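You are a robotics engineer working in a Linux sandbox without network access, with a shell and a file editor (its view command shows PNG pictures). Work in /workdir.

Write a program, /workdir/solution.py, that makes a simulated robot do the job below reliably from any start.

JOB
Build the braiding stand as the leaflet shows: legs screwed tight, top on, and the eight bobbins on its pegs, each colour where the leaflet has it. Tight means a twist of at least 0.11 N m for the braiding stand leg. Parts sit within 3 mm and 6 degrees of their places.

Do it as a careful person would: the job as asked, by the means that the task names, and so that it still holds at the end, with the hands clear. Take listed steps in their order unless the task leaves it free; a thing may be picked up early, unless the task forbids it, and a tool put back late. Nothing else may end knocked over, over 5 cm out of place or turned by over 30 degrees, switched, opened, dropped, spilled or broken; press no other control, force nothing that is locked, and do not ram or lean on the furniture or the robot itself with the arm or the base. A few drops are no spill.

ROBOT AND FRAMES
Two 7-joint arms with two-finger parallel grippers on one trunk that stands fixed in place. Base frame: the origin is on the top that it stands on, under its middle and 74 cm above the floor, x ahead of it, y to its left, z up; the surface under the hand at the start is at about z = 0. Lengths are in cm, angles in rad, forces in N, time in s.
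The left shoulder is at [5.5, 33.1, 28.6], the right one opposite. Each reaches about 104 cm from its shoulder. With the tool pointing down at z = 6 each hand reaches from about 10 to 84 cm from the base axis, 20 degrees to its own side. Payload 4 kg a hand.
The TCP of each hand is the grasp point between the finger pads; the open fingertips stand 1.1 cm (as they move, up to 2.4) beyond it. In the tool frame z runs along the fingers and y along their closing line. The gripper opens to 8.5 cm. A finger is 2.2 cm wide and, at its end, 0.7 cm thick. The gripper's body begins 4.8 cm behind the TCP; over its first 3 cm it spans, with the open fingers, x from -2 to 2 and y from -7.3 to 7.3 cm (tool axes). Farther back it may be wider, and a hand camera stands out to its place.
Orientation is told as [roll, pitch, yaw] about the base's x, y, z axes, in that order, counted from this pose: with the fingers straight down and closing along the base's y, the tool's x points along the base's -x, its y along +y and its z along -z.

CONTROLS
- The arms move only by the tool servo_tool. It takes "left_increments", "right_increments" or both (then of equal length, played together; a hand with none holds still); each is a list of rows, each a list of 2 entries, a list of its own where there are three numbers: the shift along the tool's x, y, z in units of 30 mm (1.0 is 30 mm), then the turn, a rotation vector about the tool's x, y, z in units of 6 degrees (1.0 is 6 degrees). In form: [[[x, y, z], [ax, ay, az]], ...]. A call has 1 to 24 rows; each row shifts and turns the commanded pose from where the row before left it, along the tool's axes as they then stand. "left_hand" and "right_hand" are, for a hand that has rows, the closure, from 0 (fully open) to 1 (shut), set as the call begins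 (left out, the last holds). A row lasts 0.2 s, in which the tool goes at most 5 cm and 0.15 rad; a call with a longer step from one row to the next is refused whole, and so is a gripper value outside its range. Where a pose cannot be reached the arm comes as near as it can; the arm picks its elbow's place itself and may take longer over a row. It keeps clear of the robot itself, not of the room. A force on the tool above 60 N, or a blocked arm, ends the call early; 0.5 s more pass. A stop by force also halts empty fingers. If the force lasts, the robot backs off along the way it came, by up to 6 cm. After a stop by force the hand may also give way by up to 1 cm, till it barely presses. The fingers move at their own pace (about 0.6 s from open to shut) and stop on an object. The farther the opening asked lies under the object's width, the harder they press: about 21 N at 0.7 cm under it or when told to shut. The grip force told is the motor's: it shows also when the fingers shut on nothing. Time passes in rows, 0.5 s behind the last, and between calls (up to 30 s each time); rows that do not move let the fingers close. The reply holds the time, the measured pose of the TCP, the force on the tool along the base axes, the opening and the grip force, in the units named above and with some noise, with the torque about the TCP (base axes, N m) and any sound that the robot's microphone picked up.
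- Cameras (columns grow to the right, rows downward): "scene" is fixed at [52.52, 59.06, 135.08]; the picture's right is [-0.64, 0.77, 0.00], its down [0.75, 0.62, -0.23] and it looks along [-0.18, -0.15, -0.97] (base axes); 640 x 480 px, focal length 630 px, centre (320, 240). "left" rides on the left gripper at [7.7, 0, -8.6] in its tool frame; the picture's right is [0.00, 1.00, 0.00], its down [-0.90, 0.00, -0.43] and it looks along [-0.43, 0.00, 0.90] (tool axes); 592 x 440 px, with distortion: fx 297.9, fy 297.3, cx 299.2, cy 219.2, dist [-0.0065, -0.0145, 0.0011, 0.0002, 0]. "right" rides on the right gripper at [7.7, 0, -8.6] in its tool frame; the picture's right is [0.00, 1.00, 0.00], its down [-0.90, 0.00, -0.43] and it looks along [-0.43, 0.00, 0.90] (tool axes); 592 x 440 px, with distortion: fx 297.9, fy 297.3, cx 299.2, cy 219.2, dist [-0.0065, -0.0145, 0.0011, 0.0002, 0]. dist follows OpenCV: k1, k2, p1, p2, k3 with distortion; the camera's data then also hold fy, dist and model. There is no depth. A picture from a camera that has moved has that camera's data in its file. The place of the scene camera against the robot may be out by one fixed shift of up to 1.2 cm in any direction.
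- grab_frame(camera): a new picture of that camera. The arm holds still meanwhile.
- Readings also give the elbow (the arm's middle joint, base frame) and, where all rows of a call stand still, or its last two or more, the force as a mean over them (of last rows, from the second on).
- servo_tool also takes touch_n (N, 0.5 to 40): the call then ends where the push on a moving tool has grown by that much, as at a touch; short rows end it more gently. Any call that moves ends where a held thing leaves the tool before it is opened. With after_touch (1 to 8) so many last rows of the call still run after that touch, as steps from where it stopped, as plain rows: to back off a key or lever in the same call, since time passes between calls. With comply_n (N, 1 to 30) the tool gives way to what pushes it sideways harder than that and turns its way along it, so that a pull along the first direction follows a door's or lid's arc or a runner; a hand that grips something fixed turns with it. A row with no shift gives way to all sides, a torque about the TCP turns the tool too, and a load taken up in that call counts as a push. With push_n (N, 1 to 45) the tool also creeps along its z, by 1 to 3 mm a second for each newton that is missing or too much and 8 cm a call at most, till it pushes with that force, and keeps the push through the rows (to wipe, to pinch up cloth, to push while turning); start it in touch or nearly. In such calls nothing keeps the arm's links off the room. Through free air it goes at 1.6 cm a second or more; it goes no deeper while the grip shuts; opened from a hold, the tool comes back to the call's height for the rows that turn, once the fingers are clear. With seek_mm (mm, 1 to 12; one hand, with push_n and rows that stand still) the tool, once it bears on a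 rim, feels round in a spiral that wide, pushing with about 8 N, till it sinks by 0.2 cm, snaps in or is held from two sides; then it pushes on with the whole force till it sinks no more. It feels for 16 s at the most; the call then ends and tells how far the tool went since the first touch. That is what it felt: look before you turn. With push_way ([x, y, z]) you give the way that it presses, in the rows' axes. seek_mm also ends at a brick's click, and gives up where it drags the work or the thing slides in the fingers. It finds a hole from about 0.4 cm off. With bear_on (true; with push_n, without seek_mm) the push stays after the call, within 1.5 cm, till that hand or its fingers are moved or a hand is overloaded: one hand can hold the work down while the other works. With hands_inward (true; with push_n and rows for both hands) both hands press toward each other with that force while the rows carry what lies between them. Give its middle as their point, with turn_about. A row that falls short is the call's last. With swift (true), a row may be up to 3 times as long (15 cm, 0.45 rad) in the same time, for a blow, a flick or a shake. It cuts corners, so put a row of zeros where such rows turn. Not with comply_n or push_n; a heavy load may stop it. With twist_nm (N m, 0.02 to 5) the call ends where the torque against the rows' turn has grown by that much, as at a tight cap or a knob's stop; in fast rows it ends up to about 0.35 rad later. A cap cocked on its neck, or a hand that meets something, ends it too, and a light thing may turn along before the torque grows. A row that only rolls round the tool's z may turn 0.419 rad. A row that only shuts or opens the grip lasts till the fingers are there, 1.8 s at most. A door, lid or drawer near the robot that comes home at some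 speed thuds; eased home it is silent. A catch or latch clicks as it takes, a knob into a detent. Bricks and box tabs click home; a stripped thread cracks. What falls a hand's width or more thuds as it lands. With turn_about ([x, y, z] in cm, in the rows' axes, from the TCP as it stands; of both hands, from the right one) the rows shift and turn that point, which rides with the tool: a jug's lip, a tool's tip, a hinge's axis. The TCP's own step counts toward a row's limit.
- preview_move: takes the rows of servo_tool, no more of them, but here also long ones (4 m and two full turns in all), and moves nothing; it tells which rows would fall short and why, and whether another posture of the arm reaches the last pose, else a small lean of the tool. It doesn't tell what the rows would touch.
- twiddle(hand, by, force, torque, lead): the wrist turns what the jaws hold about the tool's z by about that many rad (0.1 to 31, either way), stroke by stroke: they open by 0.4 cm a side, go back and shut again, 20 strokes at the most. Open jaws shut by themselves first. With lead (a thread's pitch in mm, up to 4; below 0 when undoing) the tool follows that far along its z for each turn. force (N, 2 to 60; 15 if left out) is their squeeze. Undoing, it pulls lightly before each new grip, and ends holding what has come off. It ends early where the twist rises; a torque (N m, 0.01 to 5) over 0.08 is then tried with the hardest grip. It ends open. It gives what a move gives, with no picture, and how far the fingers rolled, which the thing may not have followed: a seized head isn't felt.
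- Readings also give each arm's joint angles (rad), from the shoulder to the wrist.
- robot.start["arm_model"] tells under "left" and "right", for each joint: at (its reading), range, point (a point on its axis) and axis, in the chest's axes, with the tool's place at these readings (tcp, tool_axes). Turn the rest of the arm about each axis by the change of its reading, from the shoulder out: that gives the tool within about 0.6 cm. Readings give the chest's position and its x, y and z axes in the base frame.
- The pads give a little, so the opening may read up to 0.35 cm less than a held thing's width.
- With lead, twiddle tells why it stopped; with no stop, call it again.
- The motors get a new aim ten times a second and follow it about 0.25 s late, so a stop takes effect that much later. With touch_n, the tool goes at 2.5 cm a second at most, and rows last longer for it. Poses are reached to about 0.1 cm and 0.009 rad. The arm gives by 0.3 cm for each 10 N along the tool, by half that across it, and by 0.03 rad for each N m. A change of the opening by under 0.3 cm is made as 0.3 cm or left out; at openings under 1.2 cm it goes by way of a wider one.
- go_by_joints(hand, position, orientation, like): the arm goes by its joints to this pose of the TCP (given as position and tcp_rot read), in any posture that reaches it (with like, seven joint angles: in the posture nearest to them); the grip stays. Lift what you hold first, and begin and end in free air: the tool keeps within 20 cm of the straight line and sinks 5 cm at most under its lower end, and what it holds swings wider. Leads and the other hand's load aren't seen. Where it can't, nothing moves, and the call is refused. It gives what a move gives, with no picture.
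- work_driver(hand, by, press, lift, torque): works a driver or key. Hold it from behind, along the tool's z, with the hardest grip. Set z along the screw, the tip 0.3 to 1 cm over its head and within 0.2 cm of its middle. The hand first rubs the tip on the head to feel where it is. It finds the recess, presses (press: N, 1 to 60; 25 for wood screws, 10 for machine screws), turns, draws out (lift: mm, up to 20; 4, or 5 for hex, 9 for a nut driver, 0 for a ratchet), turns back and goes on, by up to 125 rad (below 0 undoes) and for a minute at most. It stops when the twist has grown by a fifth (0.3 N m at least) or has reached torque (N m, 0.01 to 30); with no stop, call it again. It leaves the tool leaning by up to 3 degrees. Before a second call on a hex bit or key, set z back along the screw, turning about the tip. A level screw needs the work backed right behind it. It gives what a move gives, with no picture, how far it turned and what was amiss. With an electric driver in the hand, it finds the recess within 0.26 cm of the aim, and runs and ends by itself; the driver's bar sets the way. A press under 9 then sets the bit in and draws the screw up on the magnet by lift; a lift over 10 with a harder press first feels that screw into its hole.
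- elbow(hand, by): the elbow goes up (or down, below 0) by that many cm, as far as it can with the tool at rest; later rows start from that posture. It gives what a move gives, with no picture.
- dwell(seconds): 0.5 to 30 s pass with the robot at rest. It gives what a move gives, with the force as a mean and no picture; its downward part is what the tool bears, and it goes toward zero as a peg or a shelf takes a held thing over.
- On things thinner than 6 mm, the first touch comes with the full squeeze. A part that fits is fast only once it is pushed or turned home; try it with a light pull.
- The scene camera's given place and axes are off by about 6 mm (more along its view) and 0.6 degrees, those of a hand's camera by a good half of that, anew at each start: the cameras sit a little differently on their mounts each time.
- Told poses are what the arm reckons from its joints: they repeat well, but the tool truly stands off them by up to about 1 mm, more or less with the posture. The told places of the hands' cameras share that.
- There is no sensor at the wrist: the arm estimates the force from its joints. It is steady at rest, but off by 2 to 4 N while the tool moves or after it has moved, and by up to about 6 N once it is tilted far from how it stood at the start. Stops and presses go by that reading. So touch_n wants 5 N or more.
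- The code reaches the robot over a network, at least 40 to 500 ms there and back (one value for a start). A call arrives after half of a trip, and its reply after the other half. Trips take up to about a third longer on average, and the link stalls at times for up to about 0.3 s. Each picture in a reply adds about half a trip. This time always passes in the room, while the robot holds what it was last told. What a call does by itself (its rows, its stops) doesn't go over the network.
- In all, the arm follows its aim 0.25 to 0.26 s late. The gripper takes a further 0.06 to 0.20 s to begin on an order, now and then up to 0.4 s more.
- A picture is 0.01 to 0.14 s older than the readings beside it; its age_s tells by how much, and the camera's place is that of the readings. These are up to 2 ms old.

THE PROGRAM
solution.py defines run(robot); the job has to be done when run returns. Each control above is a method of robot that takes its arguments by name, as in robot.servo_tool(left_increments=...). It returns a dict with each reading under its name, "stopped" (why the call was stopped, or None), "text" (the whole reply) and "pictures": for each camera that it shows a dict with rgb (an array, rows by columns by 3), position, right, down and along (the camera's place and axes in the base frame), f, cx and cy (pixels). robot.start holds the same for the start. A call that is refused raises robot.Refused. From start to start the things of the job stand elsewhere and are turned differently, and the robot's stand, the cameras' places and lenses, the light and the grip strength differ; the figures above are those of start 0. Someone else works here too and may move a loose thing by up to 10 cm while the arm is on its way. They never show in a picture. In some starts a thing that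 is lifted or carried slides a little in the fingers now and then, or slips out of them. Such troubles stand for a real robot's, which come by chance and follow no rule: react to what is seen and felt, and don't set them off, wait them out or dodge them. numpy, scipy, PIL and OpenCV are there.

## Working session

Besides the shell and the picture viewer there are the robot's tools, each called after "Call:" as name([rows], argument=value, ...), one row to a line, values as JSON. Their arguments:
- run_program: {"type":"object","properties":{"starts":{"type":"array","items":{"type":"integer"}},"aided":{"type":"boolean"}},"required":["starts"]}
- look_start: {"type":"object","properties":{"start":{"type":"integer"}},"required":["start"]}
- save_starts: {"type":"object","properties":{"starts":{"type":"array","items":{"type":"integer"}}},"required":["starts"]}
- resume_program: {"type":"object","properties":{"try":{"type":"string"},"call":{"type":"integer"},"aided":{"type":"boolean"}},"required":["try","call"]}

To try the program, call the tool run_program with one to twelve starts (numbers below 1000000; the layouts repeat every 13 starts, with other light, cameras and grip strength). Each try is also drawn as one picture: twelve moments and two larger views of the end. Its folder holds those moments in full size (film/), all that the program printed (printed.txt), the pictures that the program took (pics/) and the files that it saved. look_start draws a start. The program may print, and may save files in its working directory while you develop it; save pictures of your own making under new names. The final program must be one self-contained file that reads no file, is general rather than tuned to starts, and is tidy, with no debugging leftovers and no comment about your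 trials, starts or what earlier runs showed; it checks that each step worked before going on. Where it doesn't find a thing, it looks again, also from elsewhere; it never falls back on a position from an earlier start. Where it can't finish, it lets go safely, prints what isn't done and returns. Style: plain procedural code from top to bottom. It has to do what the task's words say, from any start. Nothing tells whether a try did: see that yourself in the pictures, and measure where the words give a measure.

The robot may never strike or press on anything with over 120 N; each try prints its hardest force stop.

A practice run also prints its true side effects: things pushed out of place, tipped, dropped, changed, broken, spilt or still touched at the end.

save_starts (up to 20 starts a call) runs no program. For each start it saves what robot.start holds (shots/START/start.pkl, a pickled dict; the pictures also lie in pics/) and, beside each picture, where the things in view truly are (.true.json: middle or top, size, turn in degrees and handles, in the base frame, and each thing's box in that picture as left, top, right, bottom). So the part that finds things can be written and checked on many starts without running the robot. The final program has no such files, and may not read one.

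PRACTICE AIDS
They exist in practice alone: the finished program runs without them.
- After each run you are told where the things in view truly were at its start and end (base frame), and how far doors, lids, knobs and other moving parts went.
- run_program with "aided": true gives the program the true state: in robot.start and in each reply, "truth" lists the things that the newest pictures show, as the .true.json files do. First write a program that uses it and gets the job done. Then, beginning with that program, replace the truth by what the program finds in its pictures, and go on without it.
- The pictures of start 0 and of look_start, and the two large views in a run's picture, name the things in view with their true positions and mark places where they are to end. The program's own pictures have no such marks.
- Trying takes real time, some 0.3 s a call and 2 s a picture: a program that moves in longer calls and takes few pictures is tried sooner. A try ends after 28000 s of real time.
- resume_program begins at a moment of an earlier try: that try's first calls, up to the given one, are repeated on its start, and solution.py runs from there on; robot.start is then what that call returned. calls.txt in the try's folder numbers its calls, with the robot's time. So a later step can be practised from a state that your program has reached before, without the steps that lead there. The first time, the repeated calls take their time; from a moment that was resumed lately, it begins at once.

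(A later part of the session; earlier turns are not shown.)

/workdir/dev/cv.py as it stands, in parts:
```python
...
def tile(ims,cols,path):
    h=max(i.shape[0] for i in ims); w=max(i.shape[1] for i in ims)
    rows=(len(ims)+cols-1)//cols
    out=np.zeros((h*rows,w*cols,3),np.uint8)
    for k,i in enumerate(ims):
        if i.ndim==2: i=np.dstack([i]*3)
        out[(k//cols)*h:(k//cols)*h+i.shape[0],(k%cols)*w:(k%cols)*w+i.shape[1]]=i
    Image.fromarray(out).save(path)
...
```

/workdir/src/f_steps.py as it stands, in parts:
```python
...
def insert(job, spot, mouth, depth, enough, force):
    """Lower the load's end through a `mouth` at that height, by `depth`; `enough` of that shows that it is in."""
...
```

View /workdir/runs/015_start300/film.png

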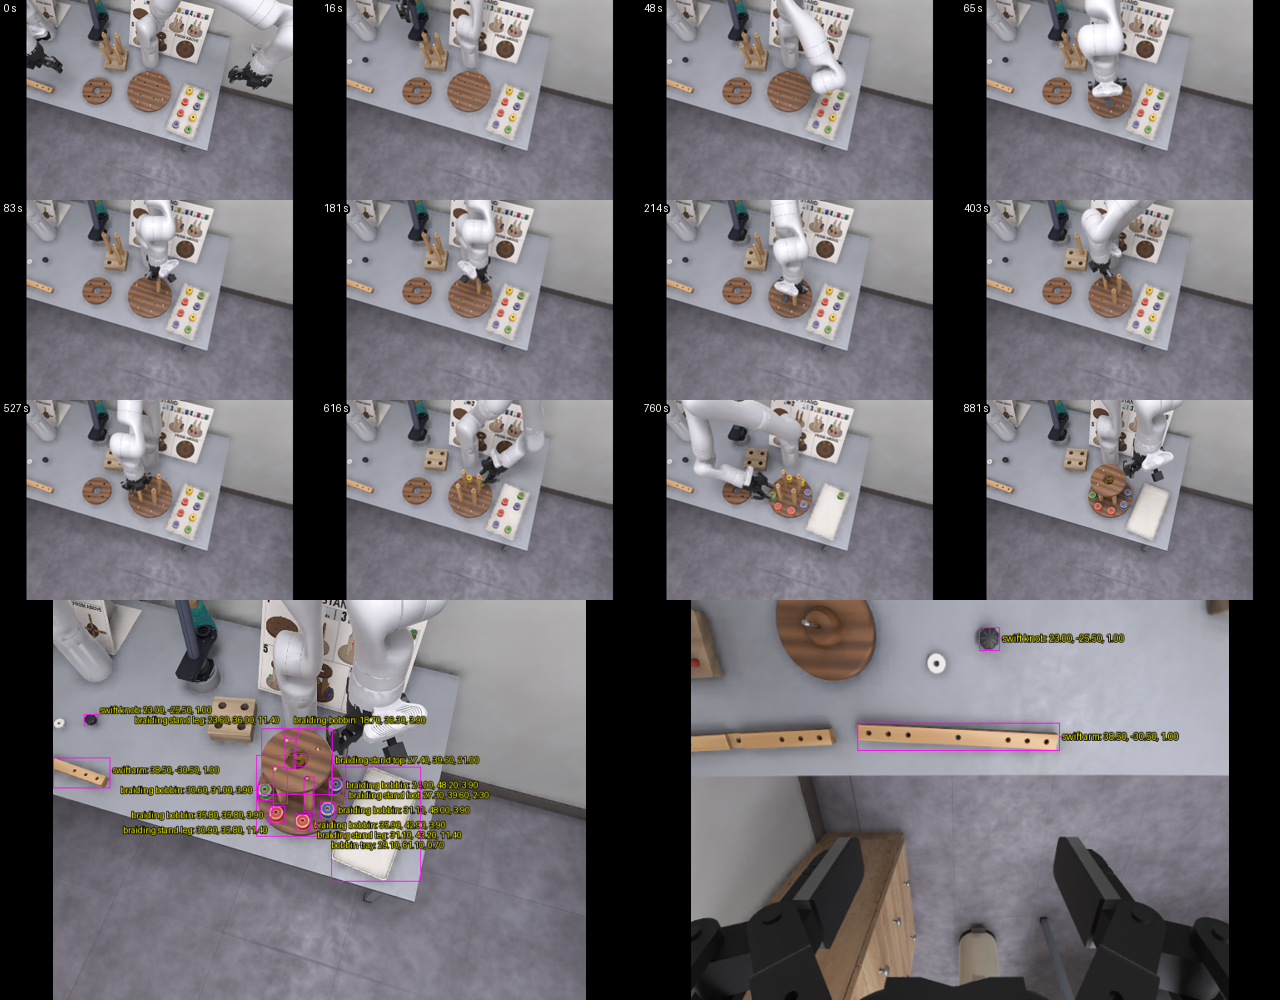

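Call:
run_program(starts=[400,401,402,403,404,405,406,407,408,409,410,411])

```text
start 400: the program ran to its end; ended at 947 s after 364 calls; force stops 0; side effects: none; picture: runs/016_start400/film.png
truly, at the start (base frame, cm): braiding stand foot middle [24.1, 32.8, 2.3], turned 90.0 degrees; braiding stand top middle [29.5, 7.3, 0.8], turned 100.0 degrees; braiding bobbin middle [19.7, 59.5, 2.1], turned 83.0 degrees; braiding bobbin middle [32.0, 51.3, 2.1], turned 123.0 degrees; braiding bobbin middle [26.3, 58.7, 2.1], turned 163.0 degrees; braiding bobbin middle [12.4, 53.7, 2.1], turned -157.0 degrees; braiding bobbin middle [32.8, 57.9, 2.1], turned -117.0 degrees; braiding bobbin middle [13.2, 60.3, 2.1], turned -77.0 degrees; braiding bobbin middle [18.9, 52.9, 2.1], turned -37.0 degrees; braiding bobbin middle [25.5, 52.1, 2.1], turned 3.0 degrees; braiding stand leg middle [12.7, 9.7, 11.1], turned 93.0 degrees; braiding stand leg middle [6.3, 9.3, 11.1], turned 93.0 degrees; braiding stand leg middle [12.4, 16.1, 11.1], turned 93.0 degrees; braiding stand leg middle [6.0, 15.7, 11.1], turned 93.0 degrees; bobbin tray middle [22.6, 55.8, 0.7], turned 83.0 degrees; stand leg rack middle [9.3, 12.7, 2.2], turned 93.0 degrees
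truly, at the end (base frame, cm): braiding stand foot middle [27.0, 31.6, 2.3], turned 90.0 degrees; braiding stand top middle [30.6, 14.6, 3.7], turned 95.0 degrees; braiding bobbin middle [30.5, 40.0, 3.9], turned 23.0 degrees; braiding bobbin middle [23.4, 40.1, 3.9], turned 132.0 degrees; braiding bobbin middle [18.4, 35.1, 3.9], turned -173.0 degrees; braiding bobbin middle [18.5, 28.1, 3.9], turned 100.0 degrees; braiding bobbin middle [30.4, 23.1, 3.9], turned -167.0 degrees; braiding bobbin middle [23.4, 23.1, 3.9], turned -174.0 degrees; braiding bobbin middle [35.5, 28.0, 3.9], turned -77.0 degrees; braiding bobbin middle [35.5, 35.0, 3.9], turned -29.0 degrees; braiding stand leg middle [23.3, 35.3, 11.4], turned -170.0 degrees; braiding stand leg middle [30.6, 27.9, 11.4], turned 115.0 degrees; braiding stand leg middle [30.6, 35.2, 11.4], turned -167.0 degrees; braiding stand leg middle [23.3, 27.9, 11.4], turned 174.0 degrees; stand leg rack middle [9.3, 12.7, 2.2], turned 93.0 degrees; swift arm middle [38.5, -35.5, 1.0], turned 87.0 degrees
Trying again: the bobbin did not come up with the hand
Trying again: the arm stopped on its way: stopped in row 4 (left hand): the held thing left the tool; the commanded pose is now the measured one
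Trying again: the arm stopped on its way: stopped in row 9 (left hand): the held thing left the tool; the commanded pose is now the measured one
Not done: cannot find a top

start 401: the program ran to its end; ended at 855 s after 312 calls; force stops 0; side effects: none; picture: runs/016_start401/film.png
truly, at the start (base frame, cm): braiding stand foot middle [27.9, 28.1, 2.3], turned 89.0 degrees; braiding stand top middle [32.0, -0.5, 0.8], turned 98.0 degrees; braiding bobbin middle [25.6, 56.7, 2.1], turned 79.0 degrees; braiding bobbin middle [37.3, 47.7, 2.1], turned 119.0 degrees; braiding bobbin middle [32.0, 55.4, 2.1], turned 159.0 degrees; braiding bobbin middle [17.8, 51.4, 2.1], turned -161.0 degrees; braiding bobbin middle [38.5, 54.2, 2.1], turned -121.0 degrees; braiding bobbin middle [19.1, 57.9, 2.1], turned -81.0 degrees; braiding bobbin middle [24.3, 50.2, 2.1], turned -41.0 degrees; braiding bobbin middle [30.8, 48.9, 2.1], turned -1.0 degrees; braiding stand leg middle [16.4, 1.7, 11.1], turned 98.0 degrees; braiding stand leg middle [10.1, 0.7, 11.1], turned 98.0 degrees; braiding stand leg middle [15.5, 8.0, 11.1], turned 98.0 degrees; braiding stand leg middle [9.2, 7.1, 11.1], turned 98.0 degrees; bobbin tray middle [28.2, 52.8, 0.7], turned 79.0 degrees; stand leg rack middle [12.8, 4.4, 2.2], turned 98.0 degrees
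truly, at the end (base frame, cm): braiding stand foot middle [30.6, 27.1, 2.3], turned 88.0 degrees; braiding stand top middle [30.6, 27.2, 21.0], turned 178.0 degrees; braiding bobbin middle [27.4, 35.8, 3.9], turned 7.0 degrees; braiding bobbin middle [34.4, 35.5, 3.9], turned 107.0 degrees; braiding bobbin middle [21.9, 23.9, 3.9], turned 104.0 degrees; braiding bobbin middle [33.7, 18.5, 3.9], turned -169.0 degrees; braiding bobbin middle [26.7, 18.8, 3.9], turned -169.0 degrees; braiding bobbin middle [38.9, 23.3, 3.9], turned -105.0 degrees; braiding bobbin middle [39.2, 30.3, 3.9], turned -28.0 degrees; braiding stand leg middle [27.0, 31.0, 11.4], turned 172.0 degrees; braiding stand leg middle [34.1, 23.3, 11.4], turned 163.0 degrees; braiding stand leg middle [34.4, 30.7, 11.4], turned 177.0 degrees; braiding stand leg middle [26.8, 23.6, 11.4], turned 130.0 degrees; bobbin tray middle [28.2, 52.8, 0.7], turned 79.0 degrees; swift arm middle [38.5, -40.5, 1.0], turned 87.0 degrees; swift knob middle [23.0, -35.5, 1.0], turned 90.0 degrees
The braiding stand is built.

start 402: the program ran to its end; ended at 860 s after 323 calls; force stops 0; side effects: none; picture: runs/016_start402/film.png
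truly, at the start (base frame, cm): braiding stand foot middle [24.5, 38.0, 2.3], turned 90.0 degrees; braiding stand top middle [31.4, 12.6, 0.8], turned 108.0 degrees; braiding bobbin middle [14.6, 62.3, 2.1], turned 90.0 degrees; braiding bobbin middle [27.8, 55.7, 2.1], turned 130.0 degrees; braiding bobbin middle [21.2, 62.3, 2.1], turned 170.0 degrees; braiding bobbin middle [8.0, 55.8, 2.1], turned -150.0 degrees; braiding bobbin middle [27.8, 62.3, 2.1], turned -110.0 degrees; braiding bobbin middle [8.0, 62.4, 2.1], turned -70.0 degrees; braiding bobbin middle [14.6, 55.7, 2.1], turned -30.0 degrees; braiding bobbin middle [21.2, 55.7, 2.1], turned 10.0 degrees; braiding stand leg middle [12.6, 10.8, 11.1], turned 74.0 degrees; braiding stand leg middle [6.4, 12.5, 11.1], turned 74.0 degrees; braiding stand leg middle [14.3, 16.9, 11.1], turned 74.0 degrees; braiding stand leg middle [8.2, 18.7, 11.1], turned 74.0 degrees; bobbin tray middle [17.9, 59.0, 0.7], turned 90.0 degrees; stand leg rack middle [10.4, 14.7, 2.2], turned 74.0 degrees
truly, at the end (base frame, cm): braiding stand foot middle [27.2, 39.3, 2.3], turned 90.0 degrees; braiding stand top middle [27.2, 39.3, 21.0], turned 91.0 degrees; braiding bobbin middle [30.7, 47.8, 3.9], turned 50.0 degrees; braiding bobbin middle [23.6, 47.8, 3.9], turned 150.0 degrees; braiding bobbin middle [18.7, 42.7, 3.9], turned 126.0 degrees; braiding bobbin middle [30.8, 30.8, 3.9], turned -150.0 degrees; braiding bobbin middle [35.7, 42.9, 3.9], turned -82.0 degrees; braiding bobbin middle [35.7, 35.9, 3.9], turned -47.0 degrees; braiding stand leg middle [23.5, 43.0, 11.4], turned -152.0 degrees; braiding stand leg middle [23.6, 35.6, 11.4], turned -177.0 degrees; braiding stand leg middle [30.9, 43.0, 11.4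], turned -165.0 degrees; braiding stand leg middle [30.9, 35.7, 11.4], turned -164.0 degrees; bobbin tray middle [17.9, 59.0, 0.7], turned 90.0 degrees; swift arm middle [38.5, -30.5, 1.0], turned 87.0 degrees; swift knob middle [23.0, -25.5, 1.0], turned 90.0 degrees
The braiding stand is built.

start 403: the program ran to its end; ended at 867 s after 314 calls; force stops 0; side effects: none; picture: runs/016_start403/film.png
truly, at the start (base frame, cm): braiding stand foot middle [24.5, 38.0, 2.3], turned 90.0 degrees; braiding stand top middle [30.7, 10.9, 0.8], turned 98.0 degrees; braiding bobbin middle [16.7, 64.6, 2.1], turned 102.0 degrees; braiding bobbin middle [31.0, 61.1, 2.1], turned 142.0 degrees; braiding bobbin middle [23.1, 66.1, 2.1], turned -178.0 degrees; braiding bobbin middle [11.6, 56.8, 2.1], turned -138.0 degrees; braiding bobbin middle [29.5, 67.5, 2.1], turned -98.0 degrees; braiding bobbin middle [10.2, 63.2, 2.1], turned -58.0 degrees; braiding bobbin middle [18.1, 58.2, 2.1], turned -18.0 degrees; braiding bobbin middle [24.5, 59.6, 2.1], turned 22.0 degrees; braiding stand leg middle [13.9, 15.0, 11.1], turned 111.0 degrees; braiding stand leg middle [7.9, 12.7, 11.1], turned 111.0 degrees; braiding stand leg middle [11.5, 21.0, 11.1], turned 111.0 degrees; braiding stand leg middle [5.6, 18.7, 11.1], turned 111.0 degrees; bobbin tray middle [20.6, 62.1, 0.7], turned 102.0 degrees; stand leg rack middle [9.7, 16.9, 2.2], turned 111.0 degrees
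truly, at the end (base frame, cm): braiding stand foot middle [26.4, 39.1, 2.3], turned 89.0 degrees; braiding stand top middle [26.5, 39.1, 21.0], turned 89.0 degrees; braiding bobbin middle [30.1, 47.5, 3.9], turned 51.0 degrees; braiding bobbin middle [23.0, 47.7, 3.9], turned 151.0 degrees; braiding bobbin middle [18.0, 42.8, 3.9], turned -137.0 degrees; braiding bobbin middle [29.8, 30.5, 3.9], turned -130.0 degrees; braiding bobbin middle [34.9, 42.5, 3.9], turned -70.0 degrees; braiding bobbin middle [34.9, 35.5, 3.9], turned -16.0 degrees; braiding stand leg middle [22.8, 42.9, 11.4], turned -148.0 degrees; braiding stand leg middle [30.1, 42.7, 11.4], turned -128.0 degrees; braiding stand leg middle [22.7, 35.5, 11.4], turned -153.0 degrees; braiding stand leg middle [30.0, 35.4, 11.4], turned -133.0 degrees; bobbin tray middle [20.6, 62.1, 0.7], turned 102.0 degrees; swift arm middle [38.5, -30.5, 1.0], turned 87.0 degrees; swift knob middle [23.0, -25.5, 1.0], turned 90.0 degrees
The braiding stand is built.

start 404: the program ran to its end; ended at 858 s after 332 calls; force stops 0; side effects: none; picture: runs/016_start404/film.png
truly, at the start (base frame, cm): braiding stand foot middle [24.5, 38.0, 2.3], turned 90.0 degrees; braiding stand top middle [32.3, 10.6, 0.8], turned 106.0 degrees; braiding bobbin middle [26.3, 64.7, 2.1], turned 83.0 degrees; braiding bobbin middle [38.6, 56.7, 2.1], turned 123.0 degrees; braiding bobbin middle [32.8, 64.0, 2.1], turned 163.0 degrees; braiding bobbin middle [18.9, 59.0, 2.1], turned -157.0 degrees; braiding bobbin middle [39.4, 63.2, 2.1], turned -117.0 degrees; braiding bobbin middle [19.7, 65.5, 2.1], turned -77.0 degrees; braiding bobbin middle [25.5, 58.2, 2.1], turned -37.0 degrees; braiding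 bobbin middle [32.0, 57.4, 2.1], turned 3.0 degrees; braiding stand leg middle [15.7, 12.0, 11.1], turned 102.0 degrees; braiding stand leg middle [9.4, 10.7, 11.1], turned 102.0 degrees; braiding stand leg middle [14.3, 18.3, 11.1], turned 102.0 degrees; braiding stand leg middle [8.1, 16.9, 11.1], turned 102.0 degrees; stand leg rack middle [11.9, 14.5, 2.2], turned 102.0 degrees; bobbin tray middle [29.2, 61.1, 0.7], turned 83.0 degrees
truly, at the end (base frame, cm): braiding stand foot middle [27.4, 39.6, 2.3], turned 88.0 degrees; braiding stand top middle [27.5, 39.6, 21.0], turned 88.0 degrees; braiding bobbin middle [24.2, 48.2, 3.9], turned 43.0 degrees; braiding bobbin middle [18.8, 36.4, 3.9], turned -169.0 degrees; braiding bobbin middle [19.0, 43.4, 3.9], turned 159.0 degrees; braiding bobbin middle [30.7, 31.0, 3.9], turned -136.0 degrees; braiding bobbin middle [23.6, 31.2, 3.9], turned -117.0 degrees; braiding bobbin middle [36.0, 42.9, 3.9], turned -71.0 degrees; braiding bobbin middle [35.8, 35.8, 3.9], turned -24.0 degrees; braiding stand leg middle [23.9, 43.4, 11.4], turned -148.0 degrees; braiding stand leg middle [31.2, 43.2, 11.4], turned -124.0 degrees; braiding stand leg middle [23.6, 36.1, 11.4], turned -160.0 degrees; braiding stand leg middle [31.0, 35.8, 11.4], turned -123.0 degrees; bobbin tray middle [29.1, 61.1, 0.7], turned 83.0 degrees; swift arm middle [38.5, -30.5, 1.0], turned 87.0 degrees; swift knob middle [23.0, -25.5, 1.0], turned 90.0 degrees
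Trying again: the leg did not come up with the hand
The braiding stand is built.

start 405: the program ran to its end; ended at 856 s after 313 calls; force stops 0; side effects: none; picture: runs/016_start405/film.png
truly, at the start (base frame, cm): braiding stand foot middle [28.1, 34.4, 2.3], turned 91.0 degrees; braiding stand top middle [32.5, 9.5, 0.8], turned 116.0 degrees; braiding bobbin middle [21.1, 59.6, 2.1], turned 89.0 degrees; braiding bobbin middle [34.2, 52.8, 2.1], turned 129.0 degrees; braiding bobbin middle [27.7, 59.5, 2.1], turned 169.0 degrees; braiding bobbin middle [14.4, 53.0, 2.1], turned -151.0 degrees; braiding bobbin middle [34.3, 59.4, 2.1], turned -111.0 degrees; braiding bobbin middle [14.5, 59.6, 2.1], turned -71.0 degrees; braiding bobbin middle [21.0, 53.0, 2.1], turned -31.0 degrees; braiding bobbin middle [27.6, 52.9, 2.1], turned 9.0 degrees; braiding stand leg middle [15.8, 9.1, 11.1], turned 104.0 degrees; braiding stand leg middle [9.6, 7.5, 11.1], turned 104.0 degrees; braiding stand leg middle [14.2, 15.3, 11.1], turned 104.0 degrees; braiding stand leg middle [8.0, 13.7, 11.1], turned 104.0 degrees; bobbin tray middle [24.3, 56.2, 0.7], turned 89.0 degrees; stand leg rack middle [11.9, 11.4, 2.2], turned 104.0 degrees
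truly, at the end (base frame, cm): braiding stand foot middle [29.3, 35.3, 2.3], turned 88.0 degrees; braiding stand top middle [29.4, 35.3, 21.0], turned 88.0 degrees; braiding bobbin middle [33.2, 43.7, 3.9], turned 42.0 degrees; braiding bobbin middle [26.1, 44.0, 3.9], turned 137.0 degrees; braiding bobbin middle [21.0, 39.2, 3.9], turned -171.0 degrees; braiding bobbin middle [32.5, 26.7, 3.9], turned -151.0 degrees; braiding bobbin middle [37.7, 31.5, 3.9], turned -71.0 degrees; braiding bobbin middle [38.0, 38.5, 3.9], turned -22.0 degrees; braiding stand leg middle [25.8, 39.1, 11.4], turned -161.0 degrees; braiding stand leg middle [32.9, 31.5, 11.4], turned 160.0 degrees; braiding stand leg middle [33.2, 38.8, 11.4], turned -158.0 degrees; braiding stand leg middle [25.5, 31.8, 11.4], turned -144.0 degrees; bobbin tray middle [24.3, 56.2, 0.7], turned 89.0 degrees; swift arm middle [38.5, -35.5, 1.0], turned 87.0 degrees; swift knob middle [23.0, -30.5, 1.0], turned 90.0 degrees
The braiding stand is built.

start 406: the program ran to its end; ended at 856 s after 315 calls; force stops 0; side effects: none; picture: runs/016_start406/film.png
truly, at the start (base frame, cm): braiding stand foot middle [26.5, 38.5, 2.3], turned 91.0 degrees; braiding stand top middle [30.4, 9.3, 0.8], turned 128.0 degrees; braiding bobbin middle [23.3, 64.4, 2.1], turned 92.0 degrees; braiding bobbin middle [36.7, 58.3, 2.1], turned 132.0 degrees; braiding bobbin middle [29.8, 64.7, 2.1], turned 172.0 degrees; braiding bobbin middle [16.9, 57.6, 2.1], turned -148.0 degrees; braiding bobbin middle [36.4, 64.9, 2.1], turned -108.0 degrees; braiding bobbin middle [16.7, 64.2, 2.1], turned -68.0 degrees; braiding bobbin middle [23.5, 57.8, 2.1], turned -28.0 degrees; braiding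 bobbin middle [30.1, 58.1, 2.1], turned 12.0 degrees; braiding stand leg middle [11.4, 14.1, 11.1], turned 95.0 degrees; braiding stand leg middle [5.0, 13.6, 11.1], turned 95.0 degrees; braiding stand leg middle [10.9, 20.5, 11.1], turned 95.0 degrees; braiding stand leg middle [4.5, 20.0, 11.1], turned 95.0 degrees; bobbin tray middle [26.7, 61.3, 0.7], turned 92.0 degrees; swift knob middle [23.0, -25.5, 1.0], turned 90.0 degrees
truly, at the end (base frame, cm): braiding stand foot middle [27.9, 39.5, 2.3], turned 89.0 degrees; braiding stand top middle [27.9, 39.4, 21.0], turned 89.0 degrees; braiding bobbin middle [24.4, 48.0, 3.9], turned 43.0 degrees; braiding bobbin middle [31.4, 47.9, 3.9], turned 136.0 degrees; braiding bobbin middle [19.4, 43.1, 3.9], turned 172.0 degrees; braiding bobbin middle [31.2, 30.9, 3.9], turned -128.0 degrees; braiding bobbin middle [36.4, 42.9, 3.9], turned -72.0 degrees; braiding bobbin middle [36.3, 35.8, 3.9], turned -21.0 degrees; braiding stand leg middle [24.2, 43.2, 11.4], turned -141.0 degrees; braiding stand leg middle [31.6, 43.1, 11.4], turned -157.0 degrees; braiding stand leg middle [24.1, 35.8, 11.4], turned -157.0 degrees; braiding stand leg middle [31.5, 35.8, 11.4], turned -143.0 degrees; bobbin tray middle [26.7, 61.3, 0.7], turned 92.0 degrees; swift arm middle [38.5, -30.5, 1.0], turned 87.0 degrees; swift knob middle [23.0, -25.5, 1.0], turned 90.0 degrees
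The braiding stand is built.

start 407: the program ran to its end; ended at 875 s after 300 calls; force stops 0; side effects: none; picture: runs/016_start407/film.png
truly, at the start (base frame, cm): braiding stand foot middle [24.6, 39.4, 2.3], turned 90.0 degrees; braiding stand top middle [30.8, 10.3, 0.8], turned 111.0 degrees; braiding bobbin middle [20.2, 65.5, 2.1], turned 93.0 degrees; braiding bobbin middle [33.7, 59.6, 2.1], turned 133.0 degrees; braiding bobbin middle [26.8, 65.9, 2.1], turned 173.0 degrees; braiding bobbin middle [13.9, 58.6, 2.1], turned -147.0 degrees; braiding bobbin middle [33.4, 66.2, 2.1], turned -107.0 degrees; braiding bobbin middle [13.6, 65.2, 2.1], turned -67.0 degrees; braiding bobbin middle [20.5, 59.0, 2.1], turned -27.0 degrees; braiding bobbin middle [27.1, 59.3, 2.1], turned 13.0 degrees; braiding stand leg middle [16.2, 10.9, 11.1], turned 92.0 degrees; braiding stand leg middle [9.8, 10.7, 11.1], turned 92.0 degrees; braiding stand leg middle [16.0, 17.3, 11.1], turned 92.0 degrees; braiding stand leg middle [9.6, 17.1, 11.1], turned 92.0 degrees; bobbin tray middle [23.7, 62.4, 0.7], turned 93.0 degrees; stand leg rack middle [12.9, 14.0, 2.2], turned 92.0 degrees
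truly, at the end (base frame, cm): braiding stand foot middle [26.1, 40.0, 2.3], turned 90.0 degrees; braiding stand top middle [26.1, 40.0, 21.0], turned 90.0 degrees; braiding bobbin middle [22.6, 48.6, 3.9], turned 41.0 degrees; braiding bobbin middle [29.7, 48.5, 3.9], turned 136.0 degrees; braiding bobbin middle [17.5, 36.6, 3.9], turned -171.0 degrees; braiding bobbin middle [17.6, 43.7, 3.9], turned -143.0 degrees; braiding bobbin middle [29.5, 31.5, 3.9], turned -127.0 degrees; braiding bobbin middle [34.6, 43.5, 3.9], turned -67.0 degrees; braiding bobbin middle [34.6, 36.5, 3.9], turned -19.0 degrees; braiding stand leg middle [22.4, 43.8, 11.4], turned -143.0 degrees; braiding stand leg middle [22.4, 36.4, 11.4], turned -143.0 degrees; braiding stand leg middle [29.8, 43.7, 11.4], turned -153.0 degrees; braiding stand leg middle [29.7, 36.3, 11.4], turned -152.0 degrees; bobbin tray middle [23.7, 62.4, 0.7], turned 93.0 degrees; swift arm middle [38.5, -30.5, 1.0], turned 87.0 degrees; swift knob middle [23.0, -25.5, 1.0], turned 90.0 degrees
The braiding stand is built.

start 408: the program ran to its end; ended at 884 s after 326 calls; force stops 0; side effects: none; picture: runs/016_start408/film.png
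truly, at the start (base frame, cm): braiding stand foot middle [24.1, 33.2, 2.3], turned 89.0 degrees; braiding stand top middle [34.4, 7.4, 0.8], turned 109.0 degrees; braiding bobbin middle [13.8, 60.6, 2.1], turned 81.0 degrees; braiding bobbin middle [25.7, 51.9, 2.1], turned 121.0 degrees; braiding bobbin middle [20.3, 59.5, 2.1], turned 161.0 degrees; braiding bobbin middle [6.2, 55.1, 2.1], turned -159.0 degrees; braiding bobbin middle [26.8, 58.5, 2.1], turned -119.0 degrees; braiding bobbin middle [7.3, 61.7, 2.1], turned -79.0 degrees; braiding bobbin middle [12.7, 54.1, 2.1], turned -39.0 degrees; braiding bobbin middle [19.2, 53.0, 2.1], turned 1.0 degrees; braiding stand leg middle [16.2, 7.7, 11.1], turned 84.0 degrees; braiding stand leg middle [9.9, 8.4, 11.1], turned 84.0 degrees; braiding stand leg middle [16.9, 14.1, 11.1], turned 84.0 degrees; braiding stand leg middle [10.5, 14.7, 11.1], turned 84.0 degrees; stand leg rack middle [13.4, 11.2, 2.2], turned 84.0 degrees; bobbin tray middle [16.5, 56.8, 0.7], turned 81.0 degrees
truly, at the end (base frame, cm): braiding stand foot middle [27.1, 31.6, 2.3], turned 89.0 degrees; braiding stand top middle [27.1, 31.6, 21.0], turned 89.0 degrees; braiding bobbin middle [30.8, 40.1, 3.9], turned 24.0 degrees; braiding bobbin middle [23.8, 40.3, 3.9], turned 113.0 degrees; braiding bobbin middle [18.7, 35.4, 3.9], turned -176.0 degrees; braiding bobbin middle [18.5, 28.3, 3.9], turned 93.0 degrees; braiding bobbin middle [30.4, 23.1, 3.9], turned -175.0 degrees; braiding bobbin middle [23.4, 23.2, 3.9], turned -175.0 degrees; braiding bobbin middle [35.5, 27.9, 3.9], turned -95.0 degrees; braiding bobbin middle [35.7, 34.9, 3.9], turned -39.0 degrees; braiding stand leg middle [30.8, 35.2, 11.4], turned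 -170.0 degrees; braiding stand leg middle [30.7, 27.9, 11.4], turned -171.0 degrees; braiding stand leg middle [23.5, 35.4, 11.4], turned -173.0 degrees; braiding stand leg middle [23.3, 28.1, 11.4], turned 174.0 degrees; bobbin tray middle [16.5, 56.8, 0.7], turned 81.0 degrees; swift arm middle [38.5, -35.5, 1.0], turned 87.0 degrees
Trying again: the top did not come up with the hand
The braiding stand is built.

start 409: the program ran to its end; ended at 816 s after 328 calls; force stops 0; side effects: none; picture: runs/016_start409/film.png
truly, at the start (base frame, cm): braiding stand foot middle [27.2, 38.4, 2.3], turned 93.0 degrees; braiding stand top middle [31.8, 13.6, 0.8], turned 109.0 degrees; braiding bobbin middle [16.6, 64.7, 2.1], turned 96.0 degrees; braiding bobbin middle [30.4, 59.4, 2.1], turned 136.0 degrees; braiding bobbin middle [23.2, 65.3, 2.1], turned 176.0 degrees; braiding bobbin middle [10.7, 57.4, 2.1], turned -144.0 degrees; braiding bobbin middle [29.8, 66.0, 2.1], turned -104.0 degrees; braiding bobbin middle [10.1, 64.0, 2.1], turned -64.0 degrees; braiding bobbin middle [17.3, 58.1, 2.1], turned -24.0 degrees; braiding bobbin middle [23.9, 58.8, 2.1], turned 16.0 degrees; braiding stand leg middle [14.4, 12.0, 11.1], turned 75.0 degrees; braiding stand leg middle [8.2, 13.6, 11.1], turned 75.0 degrees; braiding stand leg middle [16.0, 18.1, 11.1], turned 75.0 degrees; braiding stand leg middle [9.9, 19.8, 11.1], turned 75.0 degrees; bobbin tray middle [20.3, 61.7, 0.7], turned 96.0 degrees; braiding stand leaflet middle [-11.1, 50.5, 13.3], turned 91.0 degrees
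truly, at the end (base frame, cm): braiding stand foot middle [29.1, 40.5, 2.3], turned 86.0 degrees; braiding stand top middle [29.1, 40.5, 21.0], turned 86.0 degrees; braiding bobbin middle [33.2, 48.8, 3.9], turned 35.0 degrees; braiding bobbin middle [26.1, 49.2, 3.9], turned 144.0 degrees; braiding bobbin middle [20.4, 37.6, 3.9], turned -171.0 degrees; braiding bobbin middle [20.9, 44.6, 3.9], turned -144.0 degrees; braiding bobbin middle [32.1, 31.8, 3.9], turned -139.0 degrees; braiding bobbin middle [25.1, 32.3, 3.9], turned -128.0 degrees; braiding bobbin middle [37.3, 36.5, 3.9], turned -80.0 degrees; braiding bobbin middle [37.8, 43.5, 3.9], turned -24.0 degrees; braiding stand leg middle [25.7, 44.4, 11.4], turned -161.0 degrees; braiding stand leg middle [25.2, 37.1, 11.4], turned -163.0 degrees; braiding stand leg middle [33.0, 44.0, 11.4], turned -175.0 degrees; braiding stand leg middle [32.5, 36.6, 11.4], turned -173.0 degrees; bobbin tray middle [20.3, 61.7, 0.7], turned 96.0 degrees; swift arm middle [38.5, -30.5, 1.0], turned 87.0 degrees
Trying again: the foot is not where it was
Trying again: the foot is not where it was
Trying again: the foot is not where it was
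The braiding stand is built.

start 410: the program ran to its end; ended at 875 s after 314 calls; force stops 0; side effects: none; picture: runs/016_start410/film.png
truly, at the start (base frame, cm): braiding stand foot middle [24.5, 38.0, 2.3], turned 90.0 degrees; braiding stand top middle [31.1, 10.7, 0.8], turned 112.0 degrees; braiding bobbin middle [19.2, 64.9, 2.1], turned 103.0 degrees; braiding bobbin middle [33.5, 61.3, 2.1], turned 143.0 degrees; braiding bobbin middle [25.7, 66.3, 2.1], turned -177.0 degrees; braiding bobbin middle [14.2, 57.0, 2.1], turned -137.0 degrees; braiding bobbin middle [32.1, 67.7, 2.1], turned -97.0 degrees; braiding bobbin middle [12.8, 63.4, 2.1], turned -57.0 degrees; braiding bobbin middle [20.7, 58.4, 2.1], turned -17.0 degrees; braiding bobbin middle [27.1, 59.9, 2.1], turned 23.0 degrees; braiding stand leg middle [15.1, 11.9, 11.1], turned 108.0 degrees; braiding stand leg middle [9.0, 9.9, 11.1], turned 108.0 degrees; braiding stand leg middle [13.1, 18.0, 11.1], turned 108.0 degrees; braiding stand leg middle [7.0, 16.0, 11.1], turned 108.0 degrees; bobbin tray middle [23.2, 62.4, 0.7], turned 103.0 degrees; stand leg rack middle [11.0, 14.0, 2.2], turned 108.0 degrees
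truly, at the end (base frame, cm): braiding stand foot middle [27.3, 39.2, 2.3], turned 91.0 degrees; braiding stand top middle [27.3, 39.2, 21.0], turned 90.0 degrees; braiding bobbin middle [23.7, 47.6, 3.9], turned 39.0 degrees; braiding bobbin middle [30.7, 47.7, 3.9], turned 130.0 degrees; braiding bobbin middle [18.8, 42.6, 3.9], turned -134.0 degrees; braiding bobbin middle [23.9, 30.6, 3.9], turned -117.0 degrees; braiding bobbin middle [30.9, 30.7, 3.9], turned -125.0 degrees; braiding bobbin middle [35.8, 42.8, 3.9], turned -70.0 degrees; braiding bobbin middle [35.9, 35.7, 3.9], turned -14.0 degrees; braiding stand leg middle [23.6, 42.8, 11.4], turned -149.0 degrees; braiding stand leg middle [31.0, 42.9, 11.4], turned -130.0 degrees; braiding stand leg middle [23.7, 35.5, 11.4], turned -163.0 degrees; braiding stand leg middle [31.0, 35.5, 11.4], turned -130.0 degrees; bobbin tray middle [23.2, 62.4, 0.7], turned 103.0 degrees; swift arm middle [38.5, -30.5, 1.0], turned 87.0 degrees; swift knob middle [23.0, -25.5, 1.0], turned 90.0 degrees
The braiding stand is built.

start 411: the program ran to its end; ended at 440 s after 105 calls; force stops 0; side effects: none; picture: runs/016_start411/film.png
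truly, at the start (base frame, cm): braiding stand foot middle [24.5, 38.0, 2.3], turned 90.0 degrees; braiding stand top middle [32.4, 11.3, 0.8], turned 104.0 degrees; braiding bobbin middle [16.8, 64.6, 2.1], turned 82.0 degrees; braiding bobbin middle [28.9, 56.3, 2.1], turned 122.0 degrees; braiding bobbin middle [23.3, 63.7, 2.1], turned 162.0 degrees; braiding bobbin middle [9.3, 59.0, 2.1], turned -158.0 degrees; braiding bobbin middle [29.8, 62.8, 2.1], turned -118.0 degrees; braiding bobbin middle [10.2, 65.6, 2.1], turned -78.0 degrees; braiding bobbin middle [15.8, 58.1, 2.1], turned -38.0 degrees; braiding bobbin middle [22.4, 57.2, 2.1], turned 2.0 degrees; braiding stand leg middle [13.7, 13.8, 11.1], turned 89.0 degrees; braiding stand leg middle [7.3, 14.0, 11.1], turned 88.0 degrees; braiding stand leg middle [13.8, 20.2, 11.1], turned 88.0 degrees; braiding stand leg middle [7.4, 20.4, 11.1], turned 88.0 degrees; bobbin tray middle [19.6, 60.9, 0.7], turned 82.0 degrees; stand leg rack middle [10.6, 17.1, 2.2], turned 88.0 degrees
truly, at the end (base frame, cm): braiding stand foot middle [26.4, 39.2, 2.3], turned 89.0 degrees; braiding stand top middle [32.4, 11.3, 0.8], turned 104.0 degrees; braiding bobbin middle [16.8, 64.6, 2.1], turned 82.0 degrees; braiding bobbin middle [28.9, 56.3, 2.1], turned 122.0 degrees; braiding bobbin middle [23.3, 63.7, 2.1], turned 162.0 degrees; braiding bobbin middle [9.3, 59.0, 2.1], turned -158.0 degrees; braiding bobbin middle [29.8, 62.8, 2.1], turned -118.0 degrees; braiding bobbin middle [10.2, 65.6, 2.1], turned -78.0 degrees; braiding bobbin middle [15.8, 58.1, 2.1], turned -38.0 degrees; braiding bobbin middle [22.4, 57.2, 2.1], turned 2.0 degrees; braiding stand leg middle [22.9, 42.9, 11.4], turned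 -148.0 degrees; braiding stand leg middle [30.2, 42.8, 11.4], turned -142.0 degrees; braiding stand leg middle [22.7, 35.6, 11.5], turned -99.0 degrees; braiding stand leg middle [7.4, 20.4, 11.1], turned 88.0 degrees; stand leg rack middle [10.6, 17.1, 2.2], turned 88.0 degrees; bobbin tray middle [19.6, 60.9, 0.7], turned 82.0 degrees
Trying again: the foot is not where it was
Not done: the arm stopped on its way: out of reach
```

```bash
cd /workdir; for s in 400 409 411; do ls runs/016_start$s/pics | wc -l; done; ls runs/016_start400/pics | tail -12; tail -62 runs/016_start400/calls.txt | cut -c1-170; tail -22 runs/016_start411/calls.txt | cut -c1-200
```

```text
160
140
50
387_left.json
387_left.png
390_left.json
390_left.png
392_left.json
392_left.png
394_left.json
394_left.png
396_left.json
396_left.png
398_left.json
398_left.png
303 825.8 s servo_tool
304 825.8 s grab_frame
305 827.1 s servo_tool
306 828.1 s servo_tool
307 830.3 s servo_tool
308 831.7 s servo_tool
309 833.1 s servo_tool
310 833.2 s grab_frame
311 834.5 s servo_tool
312 840.2 s servo_tool
313 843.4 s go_by_joints
314 846.4 s servo_tool
315 846.5 s grab_frame
316 847.6 s servo_tool
317 848.6 s servo_tool
318 849.6 s servo_tool
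319 851.0 s servo_tool
320 852.2 s servo_tool
321 853.4 s servo_tool
322 854.8 s servo_tool
323 855.8 s servo_tool
324 856.8 s servo_tool
325 858.0 s servo_tool
326 860.9 s servo_tool
327 861.0 s grab_frame
328 863.5 s servo_tool
329 863.6 s grab_frame
330 865.5 s servo_tool
331 865.6 s grab_frame
332 871.1 s servo_tool
333 871.2 s grab_frame
334 880.4 s servo_tool
335 886.2 s servo_tool
336 887.1 s servo_tool
337 887.2 s grab_frame
338 888.4 s servo_tool
339 889.4 s servo_tool
340 890.3 s servo_tool
341 891.7 s servo_tool
342 892.7 s servo_tool
343 893.9 s servo_tool
344 895.1 s servo_tool
345 897.2 s servo_tool
346 898.2 s servo_tool
347 899.4 s servo_tool
348 900.4 s servo_tool
349 902.7 s servo_tool
350 902.8 s grab_frame
351 905.3 s servo_tool
352 905.4 s grab_frame
353 907.3 s servo_tool
354 907.4 s grab_frame
355 912.8 s servo_tool
356 912.9 s grab_frame
357 924.6 s servo_tool
358 924.7 s grab_frame
359 927.4 s servo_tool
360 927.5 s grab_frame
361 941.7 s servo_tool
362 941.8 s grab_frame
363 947.0 s servo_tool
364 947.1 s grab_frame
84 339.7 s servo_tool
85 344.1 s servo_tool
86 344.5 s grab_frame
87 346.9 s servo_tool
88 348.2 s servo_tool
89 349.6 s servo_tool
90 350.0 s grab_frame
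91 351.7 s servo_tool
92 353.1 s servo_tool
93 354.4 s servo_tool
94 356.5 s servo_tool
95 359.0 s servo_tool
96 360.3 s servo_tool
97 362.3 s servo_tool
98 428.3 s twiddle
99 431.1 s twiddle
100 432.6 s servo_tool
101 433.1 s grab_frame
102 434.8 s servo_tool
103 436.3 s servo_tool
104 437.9 s servo_tool
105 440.0 s servo_tool
```

View /workdir/runs/016_start400/film.png

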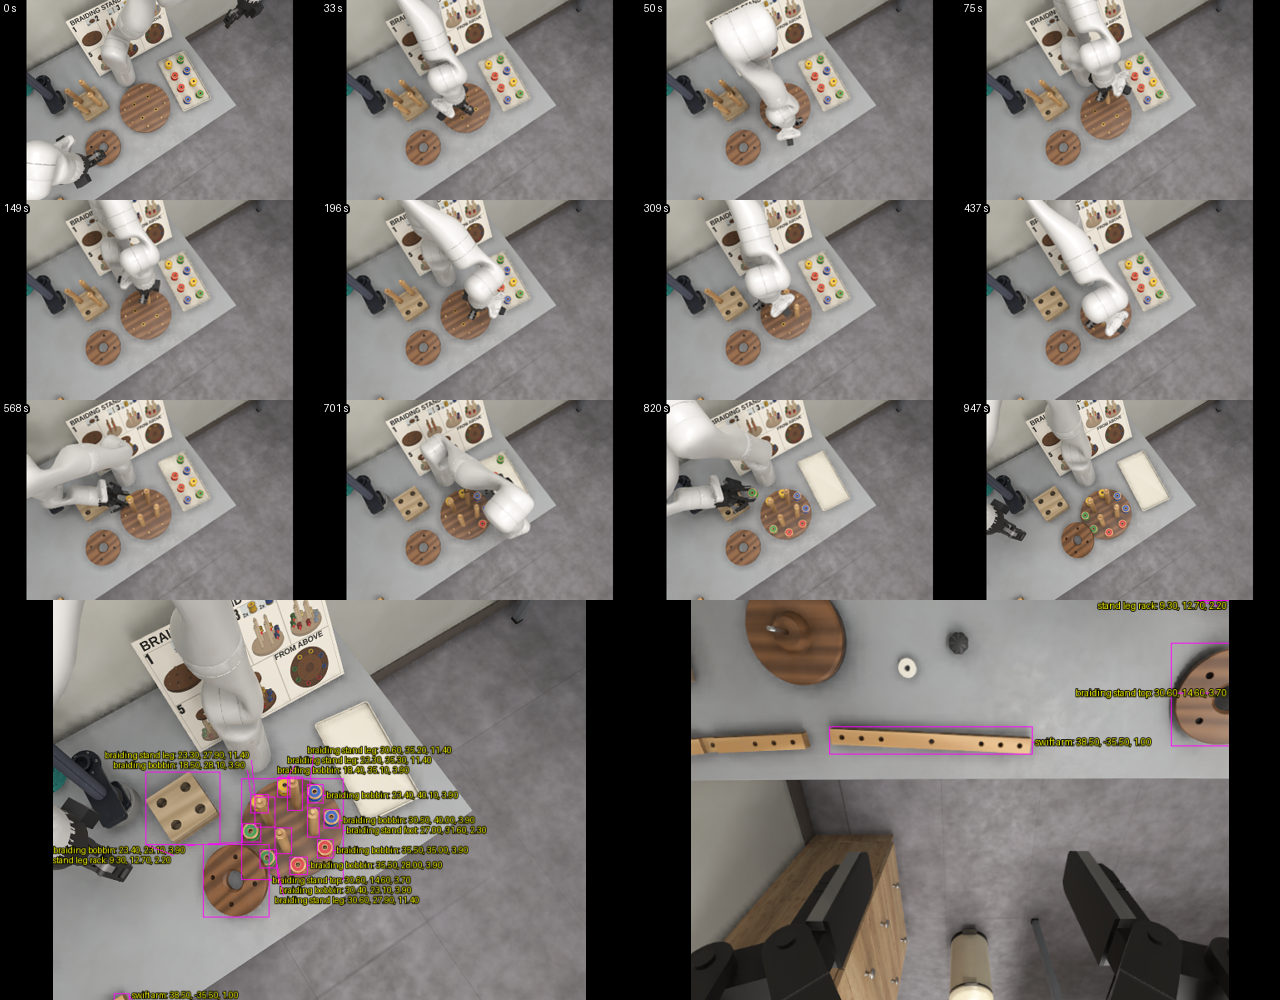

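```bash
cd /workdir; ls runs/016_start411/pics/*.png | tail -4; ls runs/016_start409/pics/*.png | xargs -n1 basename | tr '\n' ' '; cat runs/016_start411/pics/$(ls runs/016_start411/pics | grep json | tail -1); awk '{print $1,$2,$4}' runs/016_start409/calls.txt | grep -n -v servo | tr '\n' ';' | cut -c1-3000
```

```text
runs/016_start411/pics/103_left.png
runs/016_start411/pics/109_left.png
runs/016_start411/pics/113_left.png
runs/016_start411/pics/126_left.png
000_left.png 000_right.png 000_scene.png 006_left.png 008_left.png 010_left.png 013_left.png 016_left.png 018_left.png 021_left.png 023_left.png 027_left.png 034_left.png 041_left.png 049_left.png 053_left.png 066_left.png 071_left.png 077_left.png 082_left.png 096_left.png 101_left.png 108_left.png 112_left.png 126_left.png 131_left.png 136_left.png 140_left.png 154_left.png 160_left.png 165_left.png 168_left.png 176_left.png 179_left.png 187_left.png 191_left.png 198_left.png 202_left.png 207_left.png 210_left.png 217_left.png 220_left.png 225_left.png 229_left.png 233_left.png 236_left.png 240_left.png 243_left.png 247_left.png 253_left.png 259_left.png 267_left.png 271_left.png 276_left.png 279_left.png 285_left.png 289_left.png 296_left.png 299_left.png 305_left.png 309_left.png 317_left.png 321_left.png 327_left.png 330_left.png 335_left.png 341_left.png 349_left.png 353_left.png 360_left.png {"position": [17.38, 41.06, 34.33], "right": [0.6439, 0.7651, -0.0035], "down": [0.6939, -0.582, 0.424], "along": [0.3224, -0.2754, -0.9057], "f": 297.9, "cx": 299.2, "cy": 219.2, "fy": 297.3, "dist": [-0.0065, -0.0145, 0.0011, 0.0002, 0], "model": "radial", "age_s": 0.1}5:5 10.3 grab_frame;7:7 12.9 grab_frame;9:9 14.9 grab_frame;11:11 20.2 grab_frame;13:13 33.6 grab_frame;15:15 36.7 grab_frame;17:17 39.7 grab_frame;19:19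 43.8 grab_frame;22:22 47.8 grab_frame;28:28 55.0 grab_frame;31:31 62.4 go_by_joints;33:33 63.5 grab_frame;39:39 75.3 grab_frame;43:43 79.1 grab_frame;49:49 152.7 twiddle;50:50 175.0 twiddle;52:52 176.2 grab_frame;55:55 181.7 go_by_joints;57:57 182.7 grab_frame;62:62 192.7 grab_frame;66:66 196.6 grab_frame;74:74 269.1 twiddle;75:75 294.2 twiddle;77:77 295.4 grab_frame;80:80 302.9 go_by_joints;82:82 303.9 grab_frame;88:88 315.6 grab_frame;92:92 319.5 grab_frame;100:100 394.8 twiddle;101:101 417.9 twiddle;103:103 419.2 grab_frame;106:106 424.4 go_by_joints;108:108 425.6 grab_frame;113:113 435.3 grab_frame;117:117 439.1 grab_frame;126:126 511.6 twiddle;127:127 537.1 twiddle;129:129 538.4 grab_frame;132:132 546.2 go_by_joints;134:134 551.2 grab_frame;139:139 560.5 grab_frame;142:142 562.7 grab_frame;149:149 570.8 grab_frame;152:152 574.4 grab_frame;160:160 584.3 grab_frame;164:164 587.8 grab_frame;171:171 595.8 grab_frame;174:174 600.1 grab_frame;179:179 606.6 grab_frame;182:182 608.9 grab_frame;189:189 616.9 grab_frame;192:192 620.6 grab_frame;197:197 629.0 grab_frame;200:200 631.7 grab_frame;204:204 635.0 grab_frame;207:207 637.7 grab_frame;211:211 641.1 grab_frame;214:214 643.9 grab_frame;218:218 647.1 grab_frame;224:224 654.2 grab_frame;227:227 662.4 go_by_joints;229:229 668.7 grab_frame;237:237 680.3 grab_frame;241:241 683.5 grab_frame;246:246 690.2 grab_frame;249:249 697.1 grab_frame;254:254 706.7 grab_frame;258:258 710.0 grab_frame;265:265 718.1 grab_frame;268:268 724.2 grab_frame;274:274 735.5 grab_frame;278:278 738.8 grab_frame;285:285 746.9 grab_frame;289:289 756.0 grab_frame;295:295 768.4 grab_frame;298:298 771.0 grab_frame;303:303 777.6 grab_frame;306:306 787.5 go_by_joints;308:308 790.4 grab_frame;316:316 801.6 grab_frame;320:320 805.1 grab_frame;327:327 813.6 grab_frame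;
```

```bash
cd /workdir; python - <<'E'
import sys; sys.path.insert(0,'dev')
from cv import *
ims=[np.array(Image.open(f'runs/016_start409/pics/{n}_left.png').convert('RGB')) for n in (233,236,240,243)]+[np.array(Image.open(f'runs/016_start411/pics/{n}_left.png').convert('RGB')) for n in (113,126)]
tile(ims,3,'v/a.png')
E
```

```text
(no output)
```

View /workdir/v/a.png

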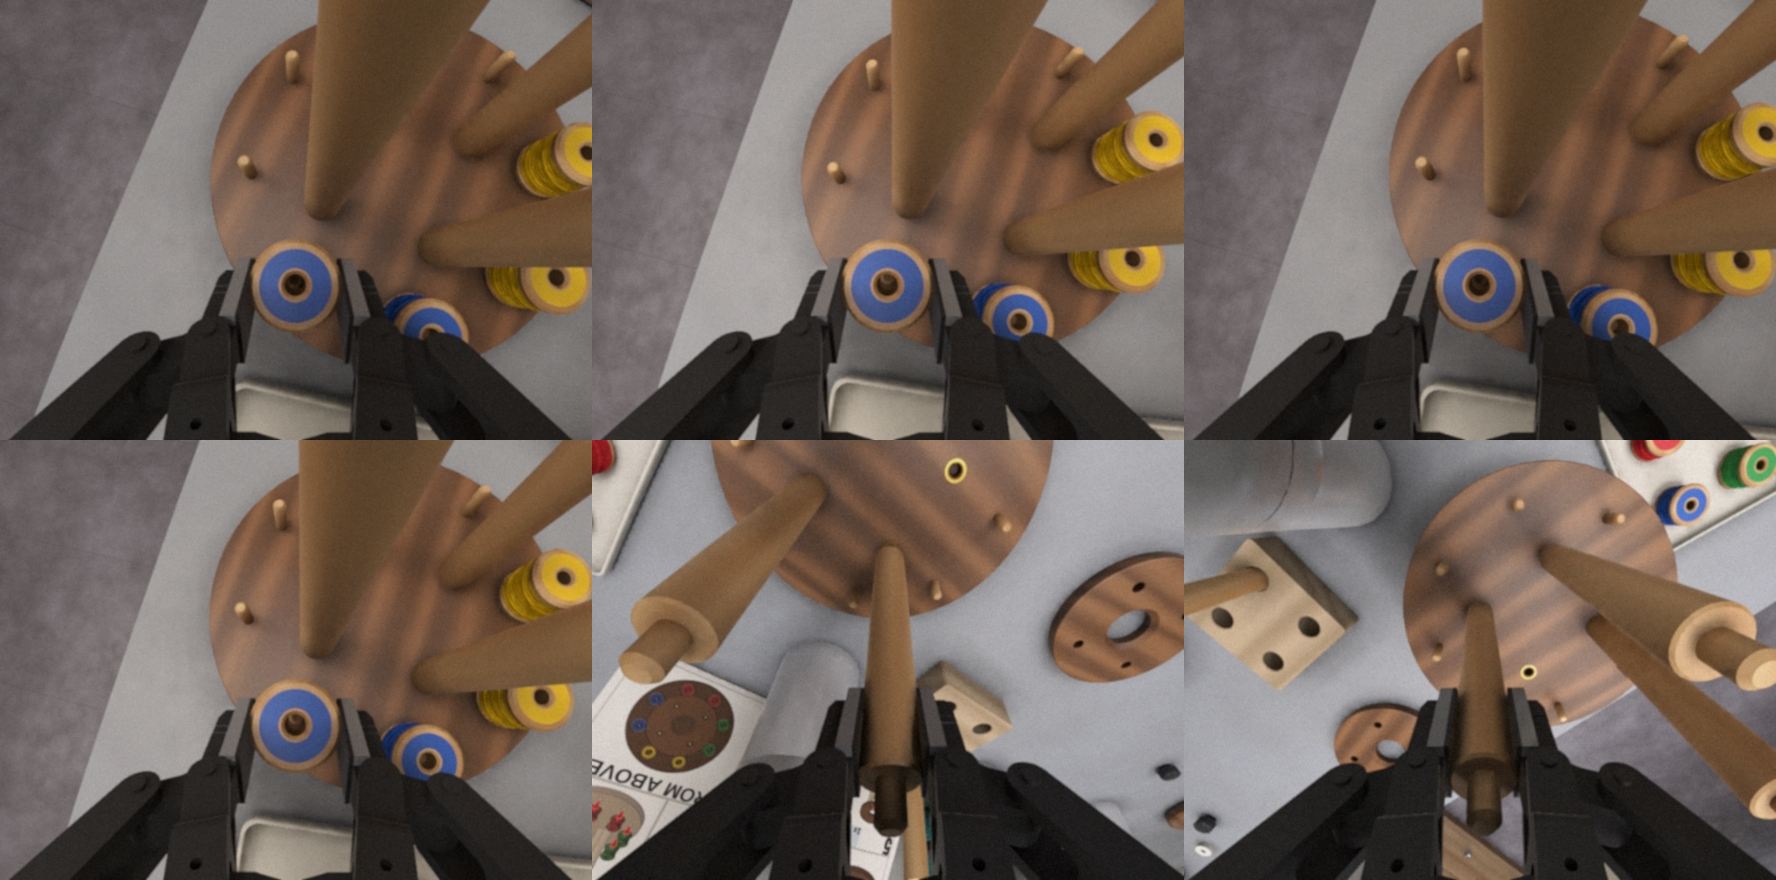

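```bash
cd /workdir; cp solution.py dev/final_v1.py; cat > solution.py <<'E'
def run(robot):
    open('/workdir/dev/README_needed','r')
    print(robot.start['text'])
    r=robot.twiddle(hand="left", by=22, torque=0.15, force=25, lead=1.25)
    print(r['text'])
E
touch dev/README_needed
```

```text
(no output)
```

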